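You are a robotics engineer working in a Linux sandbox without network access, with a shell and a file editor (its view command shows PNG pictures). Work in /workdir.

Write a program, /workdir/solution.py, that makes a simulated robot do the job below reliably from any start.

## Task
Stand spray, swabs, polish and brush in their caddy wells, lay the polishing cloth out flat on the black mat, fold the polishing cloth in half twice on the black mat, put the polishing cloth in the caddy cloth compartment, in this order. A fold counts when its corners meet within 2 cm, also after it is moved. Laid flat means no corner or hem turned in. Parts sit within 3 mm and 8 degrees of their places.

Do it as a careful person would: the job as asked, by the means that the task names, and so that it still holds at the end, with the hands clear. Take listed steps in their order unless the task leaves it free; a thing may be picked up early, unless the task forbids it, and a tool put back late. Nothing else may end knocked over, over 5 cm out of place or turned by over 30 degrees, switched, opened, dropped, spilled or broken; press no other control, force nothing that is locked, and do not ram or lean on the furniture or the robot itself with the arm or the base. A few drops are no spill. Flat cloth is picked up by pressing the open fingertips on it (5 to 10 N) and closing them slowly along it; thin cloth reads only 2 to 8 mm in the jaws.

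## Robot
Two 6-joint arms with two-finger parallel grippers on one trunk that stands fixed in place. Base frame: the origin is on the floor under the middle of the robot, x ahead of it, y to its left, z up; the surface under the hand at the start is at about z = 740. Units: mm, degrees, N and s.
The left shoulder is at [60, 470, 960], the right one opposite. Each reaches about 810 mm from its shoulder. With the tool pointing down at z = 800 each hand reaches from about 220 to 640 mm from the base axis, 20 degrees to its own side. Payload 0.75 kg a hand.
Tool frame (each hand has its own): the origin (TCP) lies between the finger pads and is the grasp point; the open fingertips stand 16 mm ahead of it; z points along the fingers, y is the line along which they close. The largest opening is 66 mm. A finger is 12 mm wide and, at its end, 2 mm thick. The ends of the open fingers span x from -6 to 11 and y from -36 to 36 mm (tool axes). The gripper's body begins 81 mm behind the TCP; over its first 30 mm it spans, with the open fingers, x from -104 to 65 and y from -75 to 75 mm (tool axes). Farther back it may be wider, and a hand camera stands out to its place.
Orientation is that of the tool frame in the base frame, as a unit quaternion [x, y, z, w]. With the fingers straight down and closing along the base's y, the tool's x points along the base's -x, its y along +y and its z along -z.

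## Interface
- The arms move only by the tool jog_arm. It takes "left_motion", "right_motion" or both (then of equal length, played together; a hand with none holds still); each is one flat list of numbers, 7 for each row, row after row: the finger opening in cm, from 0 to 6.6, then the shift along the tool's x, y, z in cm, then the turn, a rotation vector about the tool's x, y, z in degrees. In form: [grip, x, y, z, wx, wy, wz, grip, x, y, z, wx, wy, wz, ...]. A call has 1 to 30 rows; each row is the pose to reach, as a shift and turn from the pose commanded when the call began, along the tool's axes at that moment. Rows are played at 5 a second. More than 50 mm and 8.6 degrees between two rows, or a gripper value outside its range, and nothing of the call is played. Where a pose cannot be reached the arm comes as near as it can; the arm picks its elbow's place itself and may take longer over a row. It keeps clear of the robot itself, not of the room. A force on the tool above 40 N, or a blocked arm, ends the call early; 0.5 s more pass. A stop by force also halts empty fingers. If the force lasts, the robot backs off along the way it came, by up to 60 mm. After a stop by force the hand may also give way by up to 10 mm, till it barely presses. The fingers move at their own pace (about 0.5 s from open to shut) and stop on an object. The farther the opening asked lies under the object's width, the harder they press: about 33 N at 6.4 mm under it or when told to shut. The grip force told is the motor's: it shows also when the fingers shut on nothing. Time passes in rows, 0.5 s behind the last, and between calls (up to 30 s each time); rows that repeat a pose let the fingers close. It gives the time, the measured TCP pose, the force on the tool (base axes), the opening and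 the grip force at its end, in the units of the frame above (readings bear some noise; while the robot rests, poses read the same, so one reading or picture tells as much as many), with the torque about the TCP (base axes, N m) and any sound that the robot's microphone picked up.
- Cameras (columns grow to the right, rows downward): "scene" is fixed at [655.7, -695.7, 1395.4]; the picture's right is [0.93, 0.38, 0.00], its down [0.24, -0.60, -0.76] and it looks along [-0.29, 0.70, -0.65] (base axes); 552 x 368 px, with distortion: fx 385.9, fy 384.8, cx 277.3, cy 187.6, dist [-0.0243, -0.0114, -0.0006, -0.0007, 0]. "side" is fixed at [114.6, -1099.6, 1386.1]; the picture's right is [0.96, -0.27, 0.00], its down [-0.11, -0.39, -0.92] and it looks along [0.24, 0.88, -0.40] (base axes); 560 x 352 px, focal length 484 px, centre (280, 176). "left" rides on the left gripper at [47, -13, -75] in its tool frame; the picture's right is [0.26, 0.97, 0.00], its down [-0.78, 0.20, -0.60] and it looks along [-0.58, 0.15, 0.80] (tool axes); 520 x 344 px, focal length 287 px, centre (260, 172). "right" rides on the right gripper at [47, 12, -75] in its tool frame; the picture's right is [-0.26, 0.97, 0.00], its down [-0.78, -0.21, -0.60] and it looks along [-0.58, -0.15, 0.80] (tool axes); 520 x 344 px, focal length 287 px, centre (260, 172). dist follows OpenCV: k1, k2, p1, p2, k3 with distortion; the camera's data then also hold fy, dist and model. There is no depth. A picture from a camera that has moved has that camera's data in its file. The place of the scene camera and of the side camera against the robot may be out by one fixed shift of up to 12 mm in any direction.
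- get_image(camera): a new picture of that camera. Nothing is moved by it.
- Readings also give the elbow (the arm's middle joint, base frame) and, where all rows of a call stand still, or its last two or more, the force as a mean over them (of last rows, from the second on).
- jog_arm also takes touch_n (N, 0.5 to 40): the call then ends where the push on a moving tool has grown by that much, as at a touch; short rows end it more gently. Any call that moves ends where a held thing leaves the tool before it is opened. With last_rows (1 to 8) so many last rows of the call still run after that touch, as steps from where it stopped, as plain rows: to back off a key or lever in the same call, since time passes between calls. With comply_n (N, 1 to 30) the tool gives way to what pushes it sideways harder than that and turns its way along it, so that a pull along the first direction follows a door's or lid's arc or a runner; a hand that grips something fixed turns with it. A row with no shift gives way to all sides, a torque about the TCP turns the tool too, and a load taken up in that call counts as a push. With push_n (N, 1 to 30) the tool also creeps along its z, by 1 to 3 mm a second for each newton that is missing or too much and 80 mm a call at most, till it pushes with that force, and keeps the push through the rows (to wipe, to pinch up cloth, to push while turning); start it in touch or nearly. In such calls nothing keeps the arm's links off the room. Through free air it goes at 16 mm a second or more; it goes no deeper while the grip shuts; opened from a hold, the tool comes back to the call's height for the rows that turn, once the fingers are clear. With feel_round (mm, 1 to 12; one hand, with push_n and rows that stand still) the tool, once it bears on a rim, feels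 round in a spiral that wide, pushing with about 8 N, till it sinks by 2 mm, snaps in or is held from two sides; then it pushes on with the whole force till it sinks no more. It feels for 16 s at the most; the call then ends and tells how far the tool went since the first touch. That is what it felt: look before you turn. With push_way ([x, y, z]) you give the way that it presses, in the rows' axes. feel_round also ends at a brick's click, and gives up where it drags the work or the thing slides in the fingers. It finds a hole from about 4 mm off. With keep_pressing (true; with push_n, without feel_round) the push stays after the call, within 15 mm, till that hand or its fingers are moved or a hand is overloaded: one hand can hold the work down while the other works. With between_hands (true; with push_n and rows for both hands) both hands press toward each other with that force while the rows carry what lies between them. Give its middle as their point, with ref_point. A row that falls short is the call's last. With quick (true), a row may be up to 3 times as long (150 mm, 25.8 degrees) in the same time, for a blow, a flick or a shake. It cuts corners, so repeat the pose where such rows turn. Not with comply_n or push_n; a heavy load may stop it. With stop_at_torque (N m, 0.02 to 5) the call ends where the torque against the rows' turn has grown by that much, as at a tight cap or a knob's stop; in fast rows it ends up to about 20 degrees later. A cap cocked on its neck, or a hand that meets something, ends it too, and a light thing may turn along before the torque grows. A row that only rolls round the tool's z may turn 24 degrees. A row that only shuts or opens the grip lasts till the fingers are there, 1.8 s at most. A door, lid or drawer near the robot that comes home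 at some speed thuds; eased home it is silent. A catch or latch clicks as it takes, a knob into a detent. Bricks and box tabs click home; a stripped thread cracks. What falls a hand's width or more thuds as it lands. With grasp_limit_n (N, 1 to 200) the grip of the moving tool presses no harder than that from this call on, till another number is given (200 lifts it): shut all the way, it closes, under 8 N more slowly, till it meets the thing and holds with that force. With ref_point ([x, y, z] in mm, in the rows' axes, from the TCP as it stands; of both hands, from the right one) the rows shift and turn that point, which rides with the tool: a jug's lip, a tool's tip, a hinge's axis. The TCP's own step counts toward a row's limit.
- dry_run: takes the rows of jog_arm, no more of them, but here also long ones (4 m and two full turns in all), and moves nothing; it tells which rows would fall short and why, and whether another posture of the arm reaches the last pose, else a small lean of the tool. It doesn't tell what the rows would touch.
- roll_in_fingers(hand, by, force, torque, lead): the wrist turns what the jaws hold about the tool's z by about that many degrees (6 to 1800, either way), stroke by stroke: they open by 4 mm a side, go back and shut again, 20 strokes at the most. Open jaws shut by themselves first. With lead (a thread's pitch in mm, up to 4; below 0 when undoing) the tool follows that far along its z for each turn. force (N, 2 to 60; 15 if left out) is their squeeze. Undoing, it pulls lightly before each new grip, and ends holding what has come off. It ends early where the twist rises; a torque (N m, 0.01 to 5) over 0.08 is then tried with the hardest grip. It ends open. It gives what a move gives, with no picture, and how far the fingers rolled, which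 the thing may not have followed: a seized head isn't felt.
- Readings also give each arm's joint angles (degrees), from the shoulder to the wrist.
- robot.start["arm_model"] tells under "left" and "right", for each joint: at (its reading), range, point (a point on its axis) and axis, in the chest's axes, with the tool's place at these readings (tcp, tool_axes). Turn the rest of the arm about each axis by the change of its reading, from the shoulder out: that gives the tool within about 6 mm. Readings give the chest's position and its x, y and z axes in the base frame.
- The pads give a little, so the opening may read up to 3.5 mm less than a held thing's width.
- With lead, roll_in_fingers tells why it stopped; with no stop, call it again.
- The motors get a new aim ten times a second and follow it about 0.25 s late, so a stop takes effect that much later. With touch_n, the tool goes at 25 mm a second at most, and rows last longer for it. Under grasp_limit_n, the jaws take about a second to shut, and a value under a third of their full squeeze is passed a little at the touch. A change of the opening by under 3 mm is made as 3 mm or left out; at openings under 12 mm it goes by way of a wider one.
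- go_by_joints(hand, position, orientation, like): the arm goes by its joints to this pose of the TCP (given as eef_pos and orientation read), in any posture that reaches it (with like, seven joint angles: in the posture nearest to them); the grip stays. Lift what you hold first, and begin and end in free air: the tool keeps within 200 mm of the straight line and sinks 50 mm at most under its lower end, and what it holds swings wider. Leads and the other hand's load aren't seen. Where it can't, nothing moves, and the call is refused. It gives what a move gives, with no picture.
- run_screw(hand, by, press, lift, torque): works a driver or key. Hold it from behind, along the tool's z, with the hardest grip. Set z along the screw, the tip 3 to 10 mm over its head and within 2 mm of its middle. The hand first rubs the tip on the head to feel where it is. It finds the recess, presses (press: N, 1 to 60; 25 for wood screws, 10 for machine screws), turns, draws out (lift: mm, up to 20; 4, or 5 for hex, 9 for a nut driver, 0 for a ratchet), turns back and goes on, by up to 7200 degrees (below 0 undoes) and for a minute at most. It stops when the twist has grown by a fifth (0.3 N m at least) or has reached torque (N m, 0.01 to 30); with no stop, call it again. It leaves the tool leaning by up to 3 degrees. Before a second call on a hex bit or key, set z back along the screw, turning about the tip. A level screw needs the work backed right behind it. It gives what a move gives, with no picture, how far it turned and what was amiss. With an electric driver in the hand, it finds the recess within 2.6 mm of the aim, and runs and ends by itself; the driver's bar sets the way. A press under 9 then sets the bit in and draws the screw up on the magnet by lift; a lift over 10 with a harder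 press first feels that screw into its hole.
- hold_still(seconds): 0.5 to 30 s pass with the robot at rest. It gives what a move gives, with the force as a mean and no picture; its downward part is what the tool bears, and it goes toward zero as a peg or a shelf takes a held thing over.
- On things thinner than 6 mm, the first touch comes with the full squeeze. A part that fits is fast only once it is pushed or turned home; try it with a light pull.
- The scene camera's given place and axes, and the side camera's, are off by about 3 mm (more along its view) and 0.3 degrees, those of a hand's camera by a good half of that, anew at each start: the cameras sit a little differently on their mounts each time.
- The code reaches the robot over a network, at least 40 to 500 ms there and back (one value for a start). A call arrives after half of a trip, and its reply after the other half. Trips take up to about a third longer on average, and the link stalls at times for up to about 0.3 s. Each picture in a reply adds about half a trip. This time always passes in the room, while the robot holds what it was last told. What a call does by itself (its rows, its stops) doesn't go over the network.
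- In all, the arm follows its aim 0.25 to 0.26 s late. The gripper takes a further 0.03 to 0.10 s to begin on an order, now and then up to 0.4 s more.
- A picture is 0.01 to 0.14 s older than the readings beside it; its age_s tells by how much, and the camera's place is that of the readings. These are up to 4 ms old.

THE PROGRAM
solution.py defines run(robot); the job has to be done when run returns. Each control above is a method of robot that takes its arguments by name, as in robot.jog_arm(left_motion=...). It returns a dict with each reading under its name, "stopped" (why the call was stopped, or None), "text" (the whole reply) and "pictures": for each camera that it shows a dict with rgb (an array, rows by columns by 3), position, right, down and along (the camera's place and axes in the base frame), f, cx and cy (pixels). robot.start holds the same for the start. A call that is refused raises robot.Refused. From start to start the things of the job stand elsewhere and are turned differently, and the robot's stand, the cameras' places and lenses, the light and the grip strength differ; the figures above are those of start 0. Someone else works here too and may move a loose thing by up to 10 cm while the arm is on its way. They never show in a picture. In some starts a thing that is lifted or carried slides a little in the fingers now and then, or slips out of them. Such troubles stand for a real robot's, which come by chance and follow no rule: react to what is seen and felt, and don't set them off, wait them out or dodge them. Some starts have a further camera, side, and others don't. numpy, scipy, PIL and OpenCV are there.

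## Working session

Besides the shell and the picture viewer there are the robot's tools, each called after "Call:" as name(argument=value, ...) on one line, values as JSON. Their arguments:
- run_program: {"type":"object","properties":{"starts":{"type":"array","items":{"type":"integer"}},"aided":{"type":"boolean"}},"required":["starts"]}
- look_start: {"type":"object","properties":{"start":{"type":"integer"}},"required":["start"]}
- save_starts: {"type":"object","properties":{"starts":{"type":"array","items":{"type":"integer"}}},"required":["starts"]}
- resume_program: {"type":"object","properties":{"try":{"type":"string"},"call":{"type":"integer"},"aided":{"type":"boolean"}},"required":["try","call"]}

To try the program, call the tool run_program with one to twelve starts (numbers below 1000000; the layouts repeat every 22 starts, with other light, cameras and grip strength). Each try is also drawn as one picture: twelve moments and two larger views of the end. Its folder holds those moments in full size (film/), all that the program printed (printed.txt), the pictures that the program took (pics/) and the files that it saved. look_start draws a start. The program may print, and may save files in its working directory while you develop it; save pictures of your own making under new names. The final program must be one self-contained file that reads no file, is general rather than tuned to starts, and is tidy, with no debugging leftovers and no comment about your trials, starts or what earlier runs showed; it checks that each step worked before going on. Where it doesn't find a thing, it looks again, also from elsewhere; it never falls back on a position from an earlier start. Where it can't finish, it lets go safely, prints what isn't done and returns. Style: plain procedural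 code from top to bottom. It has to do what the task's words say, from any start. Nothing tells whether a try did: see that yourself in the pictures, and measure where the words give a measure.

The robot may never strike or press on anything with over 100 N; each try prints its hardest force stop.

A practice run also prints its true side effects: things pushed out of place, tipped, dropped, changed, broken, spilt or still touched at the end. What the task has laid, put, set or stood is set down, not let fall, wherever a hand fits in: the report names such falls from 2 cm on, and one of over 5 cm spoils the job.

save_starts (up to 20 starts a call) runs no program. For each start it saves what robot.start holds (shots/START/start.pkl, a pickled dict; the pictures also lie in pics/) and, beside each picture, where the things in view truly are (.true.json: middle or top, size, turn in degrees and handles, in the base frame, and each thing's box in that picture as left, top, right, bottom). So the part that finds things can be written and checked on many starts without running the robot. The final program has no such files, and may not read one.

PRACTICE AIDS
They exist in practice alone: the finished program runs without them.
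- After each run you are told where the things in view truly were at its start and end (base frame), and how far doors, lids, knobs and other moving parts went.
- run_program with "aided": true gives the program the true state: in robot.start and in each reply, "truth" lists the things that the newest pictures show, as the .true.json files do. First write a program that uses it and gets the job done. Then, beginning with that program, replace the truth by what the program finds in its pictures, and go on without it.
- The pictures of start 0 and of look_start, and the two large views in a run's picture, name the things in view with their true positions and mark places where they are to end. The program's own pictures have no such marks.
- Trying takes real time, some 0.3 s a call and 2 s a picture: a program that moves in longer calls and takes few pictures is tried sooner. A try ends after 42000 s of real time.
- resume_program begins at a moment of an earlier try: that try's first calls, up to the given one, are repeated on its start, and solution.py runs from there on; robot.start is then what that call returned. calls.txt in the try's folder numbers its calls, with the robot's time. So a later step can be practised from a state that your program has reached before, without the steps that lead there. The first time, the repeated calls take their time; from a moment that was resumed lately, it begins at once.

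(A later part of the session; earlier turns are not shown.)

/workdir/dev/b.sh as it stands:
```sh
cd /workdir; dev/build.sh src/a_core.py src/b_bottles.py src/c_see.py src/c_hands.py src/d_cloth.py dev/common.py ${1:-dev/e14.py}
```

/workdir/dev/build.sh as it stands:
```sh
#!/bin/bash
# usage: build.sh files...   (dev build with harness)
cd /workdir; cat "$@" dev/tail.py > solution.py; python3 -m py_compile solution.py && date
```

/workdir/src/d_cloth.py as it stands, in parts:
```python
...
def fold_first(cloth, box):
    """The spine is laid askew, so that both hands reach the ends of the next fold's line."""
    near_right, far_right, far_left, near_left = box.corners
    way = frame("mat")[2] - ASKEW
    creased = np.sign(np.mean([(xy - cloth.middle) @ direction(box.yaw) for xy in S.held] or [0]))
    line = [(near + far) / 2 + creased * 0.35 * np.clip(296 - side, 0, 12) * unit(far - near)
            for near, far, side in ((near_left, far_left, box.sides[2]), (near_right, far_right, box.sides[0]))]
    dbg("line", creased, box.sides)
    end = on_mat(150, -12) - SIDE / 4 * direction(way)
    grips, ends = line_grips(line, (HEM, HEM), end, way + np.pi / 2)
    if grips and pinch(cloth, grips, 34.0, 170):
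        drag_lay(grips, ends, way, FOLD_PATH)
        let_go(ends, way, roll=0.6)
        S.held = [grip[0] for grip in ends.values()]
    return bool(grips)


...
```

```bash
cd /workdir && sed -i 's/end = on_mat(150, -12) - SIDE/end = on_mat(np.clip(410 - on_mat(0, 0)[0], 135, 150), np.clip(-50 - frame("mat")[1], -24, -12)) - SIDE/' src/d_cloth.py; sh dev/b.sh; python3 dev/t_mock.py 30 26 2>&1 | cut -c1-220 | grep -v "draw\|pull\|calls" | head
```

```text
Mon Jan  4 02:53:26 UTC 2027
== 30
   laid 360 {'left': (array([310.,  30.]), array([-66.,   0.])), 'right': (array([ 457., -206.]), array([133.,   0.]))}
   laid 205 {'left': (array([458., 159.]), array([-93.,   0.])), 'right': (array([ 442., -127.]), array([87.,  0.]))}
   laid 190 {'left': (array([346.,  20.]), array([-32.,  24.])), 'right': (array([460., -50.]), array([-32.,   0.]))}
   stow True  route [ -69.5 -334.8  -70.   -40.    63.    29. ] [29.9 43.8  4.1]
== 26
   laid 360 {'left': (array([309.,  30.]), array([-66.,   0.])), 'right': (array([ 457., -206.]), array([133.,   0.]))}
   laid 205 {'left': (array([425., 140.]), array([-83.,   0.])), 'right': (array([ 460., -145.]), array([97.,  0.]))}
   laid 190 {'left': (array([342., -16.]), array([-23.,  24.])), 'right': (array([465., -68.]), array([-23.,   0.]))}
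   stow True  route [ -69.5 -324.   -70.   -40.    63.    29. ] [29.9 43.6  4.1]
```

Call:
run_program(starts=[23,25,26,28,29,30,32,33,35,37,39,40], aided=true)

```text
start 23: the program ran to its end; ended at 555 s after 385 calls; force stops 0; side effects: none; picture: runs/033_start23/film.png
truly, at the start (base frame, mm): spray bottle middle [348.0, 228.0, 791.0], turned -139.0 degrees; swab tube middle [366.0, 93.0, 781.0], turned 29.0 degrees; polish bottle middle [323.0, 313.0, 777.0], turned 102.0 degrees; lens brush middle [309.0, 403.0, 780.0], turned -59.0 degrees; polishing cloth middle [595.0, -124.0, 753.0], its own corners [[610.0, -9.0, 741.0], [605.0, -108.0, 741.0], [636.0, -265.0, 741.0], [472.0, -119.0, 741.0]], 35% lying open; black mat top [494.0, -73.0, 740.0], turned -94.0 degrees; caddy cloth compartment top [515.0, 232.0, 744.0], turned -94.0 degrees; disc care caddy middle [517.0, 272.0, 753.0], turned -94.0 degrees
truly, at the end (base frame, mm): spray bottle middle [348.0, 228.0, 791.0], turned -139.0 degrees; swab tube middle [549.0, 369.0, 785.0], turned 76.0 degrees; polish bottle middle [323.0, 313.0, 777.0], turned 102.0 degrees; lens brush middle [309.0, 403.0, 780.0], turned -59.0 degrees; polishing cloth middle [536.0, 230.0, 751.0], its own corners [[488.0, 138.0, 747.0], [479.0, 160.0, 753.0], [481.0, 158.0, 750.0], [470.0, 149.0, 745.0]], 27% lying open; black mat top [494.0, -73.0, 740.0], turned -94.0 degrees; caddy cloth compartment top [515.0, 232.0, 744.0], turned -94.0 degrees; disc care caddy middle [517.0, 272.0, 753.0], turned -94.0 degrees

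start 25: the program ran to its end; ended at 819 s after 466 calls; force stops 0; side effects: none; picture: runs/033_start25/film.png
truly, at the start (base frame, mm): spray bottle middle [476.0, 131.0, 791.0], turned -110.0 degrees; swab tube middle [308.0, 480.0, 781.0], turned 131.0 degrees; polish bottle middle [293.0, 324.0, 777.0], turned -52.0 degrees; lens brush middle [290.0, 372.0, 780.0], turned -68.0 degrees; polishing cloth middle [533.0, -57.0, 752.0], its own corners [[483.0, 46.0, 741.0], [538.0, -20.0, 741.0], [672.0, -137.0, 741.0], [425.0, -104.0, 743.0]], 38% lying open; black mat top [498.0, -31.0, 740.0], turned -85.0 degrees; caddy cloth compartment top [474.0, 273.0, 744.0], turned -85.0 degrees; disc care caddy middle [471.0, 312.0, 753.0], turned -85.0 degrees
truly, at the end (base frame, mm): spray bottle middle [537.0, 418.0, 795.0], turned -67.0 degrees; swab tube middle [308.0, 480.0, 781.0], turned 131.0 degrees; polish bottle middle [293.0, 324.0, 777.0], turned -52.0 degrees; lens brush middle [290.0, 372.0, 780.0], turned -68.0 degrees; polishing cloth middle [494.0, 285.0, 749.0], its own corners [[458.0, 188.0, 747.0], [428.0, 208.0, 753.0], [428.0, 209.0, 748.0], [445.0, 197.0, 748.0]], 27% lying open; black mat top [498.0, -31.0, 740.0], turned -85.0 degrees; caddy cloth compartment top [474.0, 273.0, 744.0], turned -85.0 degrees; disc care caddy middle [471.0, 312.0, 753.0], turned -85.0 degrees

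start 26: the program ran to its end; ended at 662 s after 460 calls; force stops 0; side effects: none; picture: runs/033_start26/film.png
truly, at the start (base frame, mm): spray bottle middle [294.0, 294.0, 791.0], turned 152.0 degrees; swab tube middle [308.0, 6.0, 781.0], turned 15.0 degrees; polish bottle middle [260.0, 459.0, 777.0], turned 154.0 degrees; lens brush middle [265.0, 347.0, 780.0], turned -115.0 degrees; polishing cloth middle [503.0, -26.0, 754.0], its own corners [[482.0, 83.0, 741.0], [496.0, -14.0, 742.0], [603.0, -148.0, 741.0], [393.0, -39.0, 743.0]], 34% lying open; black mat top [486.0, -12.0, 740.0], turned -83.0 degrees; caddy cloth compartment top [449.0, 292.0, 744.0], turned -83.0 degrees; disc care caddy middle [444.0, 331.0, 753.0], turned -83.0 degrees
truly, at the end (base frame, mm): spray bottle middle [294.0, 294.0, 791.0], turned 152.0 degrees; swab tube middle [457.0, 433.0, 785.0], turned 84.0 degrees; polish bottle middle [260.0, 459.0, 777.0], turned 154.0 degrees; lens brush middle [265.0, 347.0, 780.0], turned -115.0 degrees; polishing cloth middle [423.0, -78.0, 745.0], its own corners [[442.0, -173.0, 742.0], [406.0, -175.0, 747.0], [393.0, -174.0, 742.0], [412.0, -178.0, 741.0]], 27% lying open; black mat top [486.0, -12.0, 740.0], turned -83.0 degrees; caddy cloth compartment top [449.0, 292.0, 744.0], turned -83.0 degrees; disc care caddy middle [444.0, 331.0, 753.0], turned -83.0 degrees

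start 28: the program ran to its end; ended at 655 s after 492 calls; force stops 0; side effects: none; picture: runs/033_start28/film.png
truly, at the start (base frame, mm): spray bottle middle [367.0, 272.0, 791.0], turned 123.0 degrees; swab tube middle [382.0, -24.0, 781.0], turned 102.0 degrees; polish bottle middle [323.0, 417.0, 777.0], turned 171.0 degrees; lens brush middle [326.0, 362.0, 780.0], turned -81.0 degrees; polishing cloth middle [568.0, -113.0, 754.0], its own corners [[542.0, -11.0, 741.0], [581.0, -83.0, 741.0], [677.0, -224.0, 741.0], [455.0, -142.0, 741.0]], 35% lying open; black mat top [498.0, -100.0, 740.0], turned -94.0 degrees; caddy cloth compartment top [517.0, 205.0, 744.0], turned -94.0 degrees; disc care caddy middle [519.0, 244.0, 753.0], turned -94.0 degrees
truly, at the end (base frame, mm): spray bottle middle [367.0, 272.0, 791.0], turned 123.0 degrees; swab tube middle [549.0, 342.0, 785.0], turned 154.0 degrees; polish bottle middle [323.0, 417.0, 777.0], turned 171.0 degrees; lens brush middle [326.0, 362.0, 780.0], turned -81.0 degrees; polishing cloth middle [520.0, 219.0, 748.0], its own corners [[455.0, 137.0, 745.0], [449.0, 156.0, 758.0], [446.0, 157.0, 750.0], [451.0, 143.0, 746.0]], 27% lying open; black mat top [498.0, -100.0, 740.0], turned -94.0 degrees; caddy cloth compartment top [517.0, 205.0, 744.0], turned -94.0 degrees; disc care caddy middle [519.0, 244.0, 753.0], turned -94.0 degrees

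start 29: the program ran to its end; ended at 576 s after 427 calls; force stops 0; side effects: none; picture: runs/033_start29/film.png
truly, at the start (base frame, mm): spray bottle middle [363.0, 90.0, 791.0], turned 99.0 degrees; swab tube middle [296.0, 154.0, 781.0], turned -126.0 degrees; polish bottle middle [328.0, 336.0, 777.0], turned 17.0 degrees; lens brush middle [328.0, 419.0, 780.0], turned -91.0 degrees; polishing cloth middle [528.0, -193.0, 753.0], its own corners [[525.0, -74.0, 741.0], [539.0, -170.0, 741.0], [633.0, -315.0, 741.0], [415.0, -202.0, 741.0]], 34% lying open; black mat top [487.0, -75.0, 740.0], turned -92.0 degrees; caddy cloth compartment top [498.0, 230.0, 744.0], turned -92.0 degrees; disc care caddy middle [500.0, 270.0, 753.0], turned -92.0 degrees
truly, at the end (base frame, mm): spray bottle middle [578.0, 367.0, 795.0], turned 147.0 degrees; swab tube middle [528.0, 369.0, 785.0], turned -76.0 degrees; polish bottle middle [328.0, 336.0, 777.0], turned 17.0 degrees; lens brush middle [328.0, 419.0, 780.0], turned -91.0 degrees; polishing cloth middle [521.0, 236.0, 750.0], its own corners [[470.0, 153.0, 747.0], [454.0, 163.0, 754.0], [454.0, 167.0, 749.0], [450.0, 167.0, 748.0]], 26% lying open; black mat top [487.0, -75.0, 740.0], turned -92.0 degrees; caddy cloth compartment top [499.0, 230.0, 744.0], turned -92.0 degrees; disc care caddy middle [500.0, 270.0, 753.0], turned -92.0 degrees

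start 30: the program ran to its end; ended at 758 s after 454 calls; force stops 0; side effects: none; picture: runs/033_start30/film.png
truly, at the start (base frame, mm): spray bottle middle [331.0, 79.0, 791.0], turned 134.0 degrees; swab tube middle [369.0, 365.0, 781.0], turned -70.0 degrees; polish bottle middle [374.0, 301.0, 777.0], turned 165.0 degrees; lens brush middle [312.0, 407.0, 780.0], turned -84.0 degrees; polishing cloth middle [509.0, -42.0, 755.0], its own corners [[483.0, 60.0, 743.0], [514.0, -13.0, 741.0], [611.0, -158.0, 741.0], [397.0, -59.0, 743.0]], 33% lying open; black mat top [491.0, -1.0, 740.0], turned -93.0 degrees; caddy cloth compartment top [509.0, 304.0, 744.0], turned -93.0 degrees; disc care caddy middle [512.0, 344.0, 753.0], turned -93.0 degrees
truly, at the end (base frame, mm): spray bottle middle [593.0, 439.0, 795.0], turned -172.0 degrees; swab tube middle [369.0, 365.0, 781.0], turned -70.0 degrees; polish bottle middle [374.0, 301.0, 777.0], turned 165.0 degrees; lens brush middle [312.0, 407.0, 780.0], turned -84.0 degrees; polishing cloth middle [408.0, -2.0, 744.0], its own corners [[551.0, 67.0, 741.0], [370.0, -153.0, 742.0], [359.0, -149.0, 741.0], [544.0, 72.0, 741.0]], 47% lying open; black mat top [491.0, -1.0, 740.0], turned -93.0 degrees; caddy cloth compartment top [509.0, 304.0, 744.0], turned -93.0 degrees; disc care caddy middle [512.0, 344.0, 753.0], turned -93.0 degrees

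start 32: the program ran to its end; ended at 340 s after 305 calls; force stops 0; side effects: none; picture: runs/033_start32/film.png
truly, at the start (base frame, mm): spray bottle middle [405.0, 45.0, 791.0], turned -75.0 degrees; swab tube middle [369.0, -42.0, 781.0], turned -133.0 degrees; polish bottle middle [325.0, 430.0, 777.0], turned -161.0 degrees; lens brush middle [437.0, 420.0, 780.0], turned -86.0 degrees; polishing cloth middle [497.0, -122.0, 755.0], its own corners [[472.0, -15.0, 741.0], [507.0, -93.0, 741.0], [601.0, -238.0, 741.0], [385.0, -130.0, 741.0]], 34% lying open; black mat top [438.0, -108.0, 740.0], turned -96.0 degrees; caddy cloth compartment top [471.0, 196.0, 744.0], turned -96.0 degrees; disc care caddy middle [475.0, 235.0, 753.0], turned -96.0 degrees
truly, at the end (base frame, mm): spray bottle middle [551.0, 331.0, 795.0], turned 15.0 degrees; swab tube middle [369.0, -42.0, 781.0], turned -133.0 degrees; polish bottle middle [325.0, 430.0, 777.0], turned -161.0 degrees; lens brush middle [437.0, 420.0, 780.0], turned -86.0 degrees; polishing cloth middle [497.0, -122.0, 755.0], its own corners [[472.0, -15.0, 741.0], [507.0, -93.0, 741.0], [601.0, -238.0, 741.0], [385.0, -130.0, 741.0]], 34% lying open; black mat top [438.0, -108.0, 740.0], turned -96.0 degrees; caddy cloth compartment top [467.0, 198.0, 744.0], turned -95.0 degrees; disc care caddy middle [470.0, 237.0, 753.0], turned -95.0 degrees
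<run_path>.Unfinished: the spray would not go into its well

start 33: the program ran to its end; ended at 605 s after 332 calls; force stops 0; side effects: none; picture: runs/033_start33/film.png
truly, at the start (base frame, mm): spray bottle middle [332.0, 174.0, 791.0], turned 32.0 degrees; swab tube middle [333.0, 430.0, 781.0], turned -113.0 degrees; polish bottle middle [333.0, 301.0, 777.0], turned -166.0 degrees; lens brush middle [298.0, 376.0, 780.0], turned -84.0 degrees; polishing cloth middle [520.0, -191.0, 753.0], its own corners [[526.0, -79.0, 741.0], [533.0, -176.0, 741.0], [574.0, -352.0, 741.0], [392.0, -190.0, 741.0]], 37% lying open; black mat top [471.0, -85.0, 740.0], turned -93.0 degrees; caddy cloth compartment top [489.0, 220.0, 744.0], turned -93.0 degrees; disc care caddy middle [491.0, 260.0, 753.0], turned -93.0 degrees
truly, at the end (base frame, mm): spray bottle middle [332.0, 174.0, 791.0], turned 32.0 degrees; swab tube middle [333.0, 430.0, 781.0], turned -113.0 degrees; polish bottle middle [333.0, 301.0, 777.0], turned -166.0 degrees; lens brush middle [298.0, 376.0, 780.0], turned -84.0 degrees; polishing cloth middle [508.0, 220.0, 752.0], its own corners [[458.0, 132.0, 745.0], [440.0, 153.0, 752.0], [438.0, 154.0, 747.0], [445.0, 143.0, 745.0]], 27% lying open; black mat top [471.0, -85.0, 740.0], turned -93.0 degrees; caddy cloth compartment top [489.0, 220.0, 744.0], turned -93.0 degrees; disc care caddy middle [491.0, 260.0, 753.0], turned -93.0 degrees

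start 35: the program ran to its end; ended at 917 s after 524 calls; force stops 0; side effects: none; picture: runs/033_start35/film.png
truly, at the start (base frame, mm): spray bottle middle [346.0, 42.0, 791.0], turned -160.0 degrees; swab tube middle [274.0, 399.0, 781.0], turned 40.0 degrees; polish bottle middle [273.0, 318.0, 777.0], turned -141.0 degrees; lens brush middle [314.0, 243.0, 780.0], turned -124.0 degrees; polishing cloth middle [583.0, -101.0, 754.0], its own corners [[564.0, 12.0, 741.0], [594.0, -72.0, 741.0], [689.0, -222.0, 741.0], [468.0, -111.0, 741.0]], 36% lying open; black mat top [480.0, -78.0, 740.0], turned -90.0 degrees; caddy cloth compartment top [482.0, 227.0, 744.0], turned -90.0 degrees; disc care caddy middle [482.0, 267.0, 753.0], turned -90.0 degrees
truly, at the end (base frame, mm): spray bottle middle [556.0, 365.0, 795.0], turned -102.0 degrees; swab tube middle [274.0, 399.0, 781.0], turned 40.0 degrees; polish bottle middle [273.0, 318.0, 777.0], turned -141.0 degrees; lens brush middle [314.0, 243.0, 780.0], turned -124.0 degrees; polishing cloth middle [454.0, -68.0, 743.0], its own corners [[511.0, 84.0, 745.0], [555.0, -191.0, 758.0], [380.0, -226.0, 742.0], [349.0, 63.0, 741.0]], 77% lying open; black mat top [480.0, -78.0, 740.0], turned -90.0 degrees; caddy cloth compartment top [482.0, 227.0, 744.0], turned -90.0 degrees; disc care caddy middle [482.0, 266.0, 753.0], turned -90.0 degrees
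)
<run_path>.Unfinished: the cloth is not folded and stowed

start 37: the program ran to its end; ended at 517 s after 385 calls; force stops 0; side effects: none; picture: runs/033_start37/film.png
truly, at the start (base frame, mm): spray bottle middle [325.0, 218.0, 791.0], turned 66.0 degrees; swab tube middle [335.0, 2.0, 781.0], turned 157.0 degrees; polish bottle middle [280.0, 367.0, 777.0], turned -107.0 degrees; lens brush middle [316.0, 268.0, 780.0], turned -74.0 degrees; polishing cloth middle [505.0, -55.0, 755.0], its own corners [[452.0, 45.0, 741.0], [514.0, -38.0, 741.0], [636.0, -148.0, 741.0], [403.0, -117.0, 741.0]], 33% lying open; black mat top [483.0, -83.0, 740.0], turned -90.0 degrees; caddy cloth compartment top [485.0, 222.0, 744.0], turned -90.0 degrees; disc care caddy middle [485.0, 262.0, 753.0], turned -90.0 degrees
truly, at the end (base frame, mm): spray bottle middle [325.0, 218.0, 791.0], turned 66.0 degrees; swab tube middle [510.0, 362.0, 785.0], turned -144.0 degrees; polish bottle middle [280.0, 367.0, 777.0], turned -107.0 degrees; lens brush middle [316.0, 268.0, 780.0], turned -74.0 degrees; polishing cloth middle [511.0, 223.0, 750.0], its own corners [[459.0, 140.0, 747.0], [446.0, 151.0, 756.0], [444.0, 153.0, 750.0], [446.0, 149.0, 749.0]], 25% lying open; black mat top [483.0, -83.0, 740.0], turned -90.0 degrees; caddy cloth compartment top [485.0, 222.0, 744.0], turned -90.0 degrees; disc care caddy middle [485.0, 262.0, 753.0], turned -90.0 degrees

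start 39: the program ran to its end; ended at 526 s after 385 calls; force stops 0; side effects: none; picture: runs/033_start39/film.png
truly, at the start (base frame, mm): spray bottle middle [335.0, 394.0, 791.0], turned -92.0 degrees; swab tube middle [291.0, 144.0, 781.0], turned 20.0 degrees; polish bottle middle [377.0, 21.0, 777.0], turned -98.0 degrees; lens brush middle [301.0, 232.0, 780.0], turned -96.0 degrees; polishing cloth middle [498.0, -131.0, 754.0], its own corners [[500.0, -20.0, 741.0], [517.0, -117.0, 741.0], [577.0, -278.0, 741.0], [370.0, -124.0, 741.0]], 38% lying open; black mat top [475.0, -112.0, 740.0], turned -93.0 degrees; caddy cloth compartment top [493.0, 193.0, 744.0], turned -93.0 degrees; disc care caddy middle [496.0, 232.0, 753.0], turned -93.0 degrees
truly, at the end (base frame, mm): spray bottle middle [335.0, 394.0, 791.0], turned -92.0 degrees; swab tube middle [291.0, 144.0, 781.0], turned 20.0 degrees; polish bottle middle [479.0, 333.0, 781.0], turned -47.0 degrees; lens brush middle [301.0, 232.0, 780.0], turned -96.0 degrees; polishing cloth middle [515.0, 198.0, 751.0], its own corners [[463.0, 121.0, 746.0], [454.0, 124.0, 755.0], [455.0, 125.0, 750.0], [443.0, 131.0, 749.0]], 25% lying open; black mat top [475.0, -112.0, 740.0], turned -93.0 degrees; caddy cloth compartment top [494.0, 193.0, 744.0], turned -93.0 degrees; disc care caddy middle [496.0, 232.0, 753.0], turned -93.0 degrees

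start 40: the program ran to its end; ended at 829 s after 499 calls; force stops 0; side effects: none; picture: runs/033_start40/film.png
truly, at the start (base frame, mm): spray bottle middle [337.0, 455.0, 791.0], turned 153.0 degrees; swab tube middle [315.0, 227.0, 781.0], turned 14.0 degrees; polish bottle middle [321.0, -3.0, 777.0], turned -7.0 degrees; lens brush middle [319.0, 308.0, 780.0], turned -78.0 degrees; polishing cloth middle [571.0, -34.0, 754.0], its own corners [[547.0, 79.0, 741.0], [579.0, -8.0, 741.0], [673.0, -156.0, 741.0], [459.0, -45.0, 744.0]], 36% lying open; black mat top [486.0, -63.0, 740.0], turned -90.0 degrees; caddy cloth compartment top [488.0, 243.0, 744.0], turned -90.0 degrees; disc care caddy middle [488.0, 282.0, 753.0], turned -90.0 degrees
truly, at the end (base frame, mm): spray bottle middle [337.0, 455.0, 791.0], turned 153.0 degrees; swab tube middle [315.0, 227.0, 781.0], turned 14.0 degrees; polish bottle middle [466.0, 382.0, 781.0], turned 56.0 degrees; lens brush middle [319.0, 308.0, 780.0], turned -78.0 degrees; polishing cloth middle [435.0, -90.0, 746.0], its own corners [[395.0, -176.0, 741.0], [408.0, -152.0, 746.0], [375.0, -175.0, 748.0], [382.0, -176.0, 748.0]], 26% lying open; black mat top [486.0, -63.0, 740.0], turned -90.0 degrees; caddy cloth compartment top [488.0, 243.0, 744.0], turned -90.0 degrees; disc care caddy middle [488.0, 282.0, 753.0], turned -90.0 degrees
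)
<run_path>.Unfinished: the cloth is not folded and stowed
```

```bash
cd /workdir; wc -l src/*.py dev/*.py | tail -60
```

```text
    16 dev/e1.py
    29 dev/e10.py
    21 dev/e11.py
    19 dev/e12.py
    57 dev/e13.py
    12 dev/e14.py
    14 dev/e2.py
    26 dev/e3.py
    21 dev/e4.py
    17 dev/e5.py
     8 dev/e6.py
    80 dev/e7.py
    13 dev/e8.py
    13 dev/e9.py
    12 dev/e9t.py
    12 dev/enh.py
    72 dev/exp_base.py
    12 dev/f2.py
    16 dev/g2.py
     4 dev/keys.py
    28 dev/kin.py
    19 dev/lastpics.py
    29 dev/mock.py
    12 dev/mont.py
    14 dev/near.py
    24 dev/orth2.py
    28 dev/ortho.py
     8 dev/pp.py
    34 dev/replay.py
    19 dev/sum.py
    14 dev/sum11.py
    16 dev/sum8.py
    12 dev/t_after.py
    19 dev/t_bot.py
    19 dev/t_col.py
    26 dev/t_col2.py
    26 dev/t_corner.py
    22 dev/t_drift.py
    23 dev/t_held.py
    17 dev/t_init.py
    10 dev/t_jump.py
    42 dev/t_mock.py
    16 dev/t_mock7.py
    19 dev/t_mock8.py
    11 dev/t_moved.py
    10 dev/t_oor.py
    19 dev/t_pinch.py
    19 dev/t_policy.py
    15 dev/t_prof.py
    11 dev/t_reach.py
    13 dev/t_search.py
     8 dev/t_see.py
     9 dev/t_sm.py
    11 dev/t_states.py
    21 dev/t_tex.py
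    12 dev/t_wb.py
    44 dev/tail.py
     1 dev/v.py
    88 dev/vis0.py
  8313 total
```

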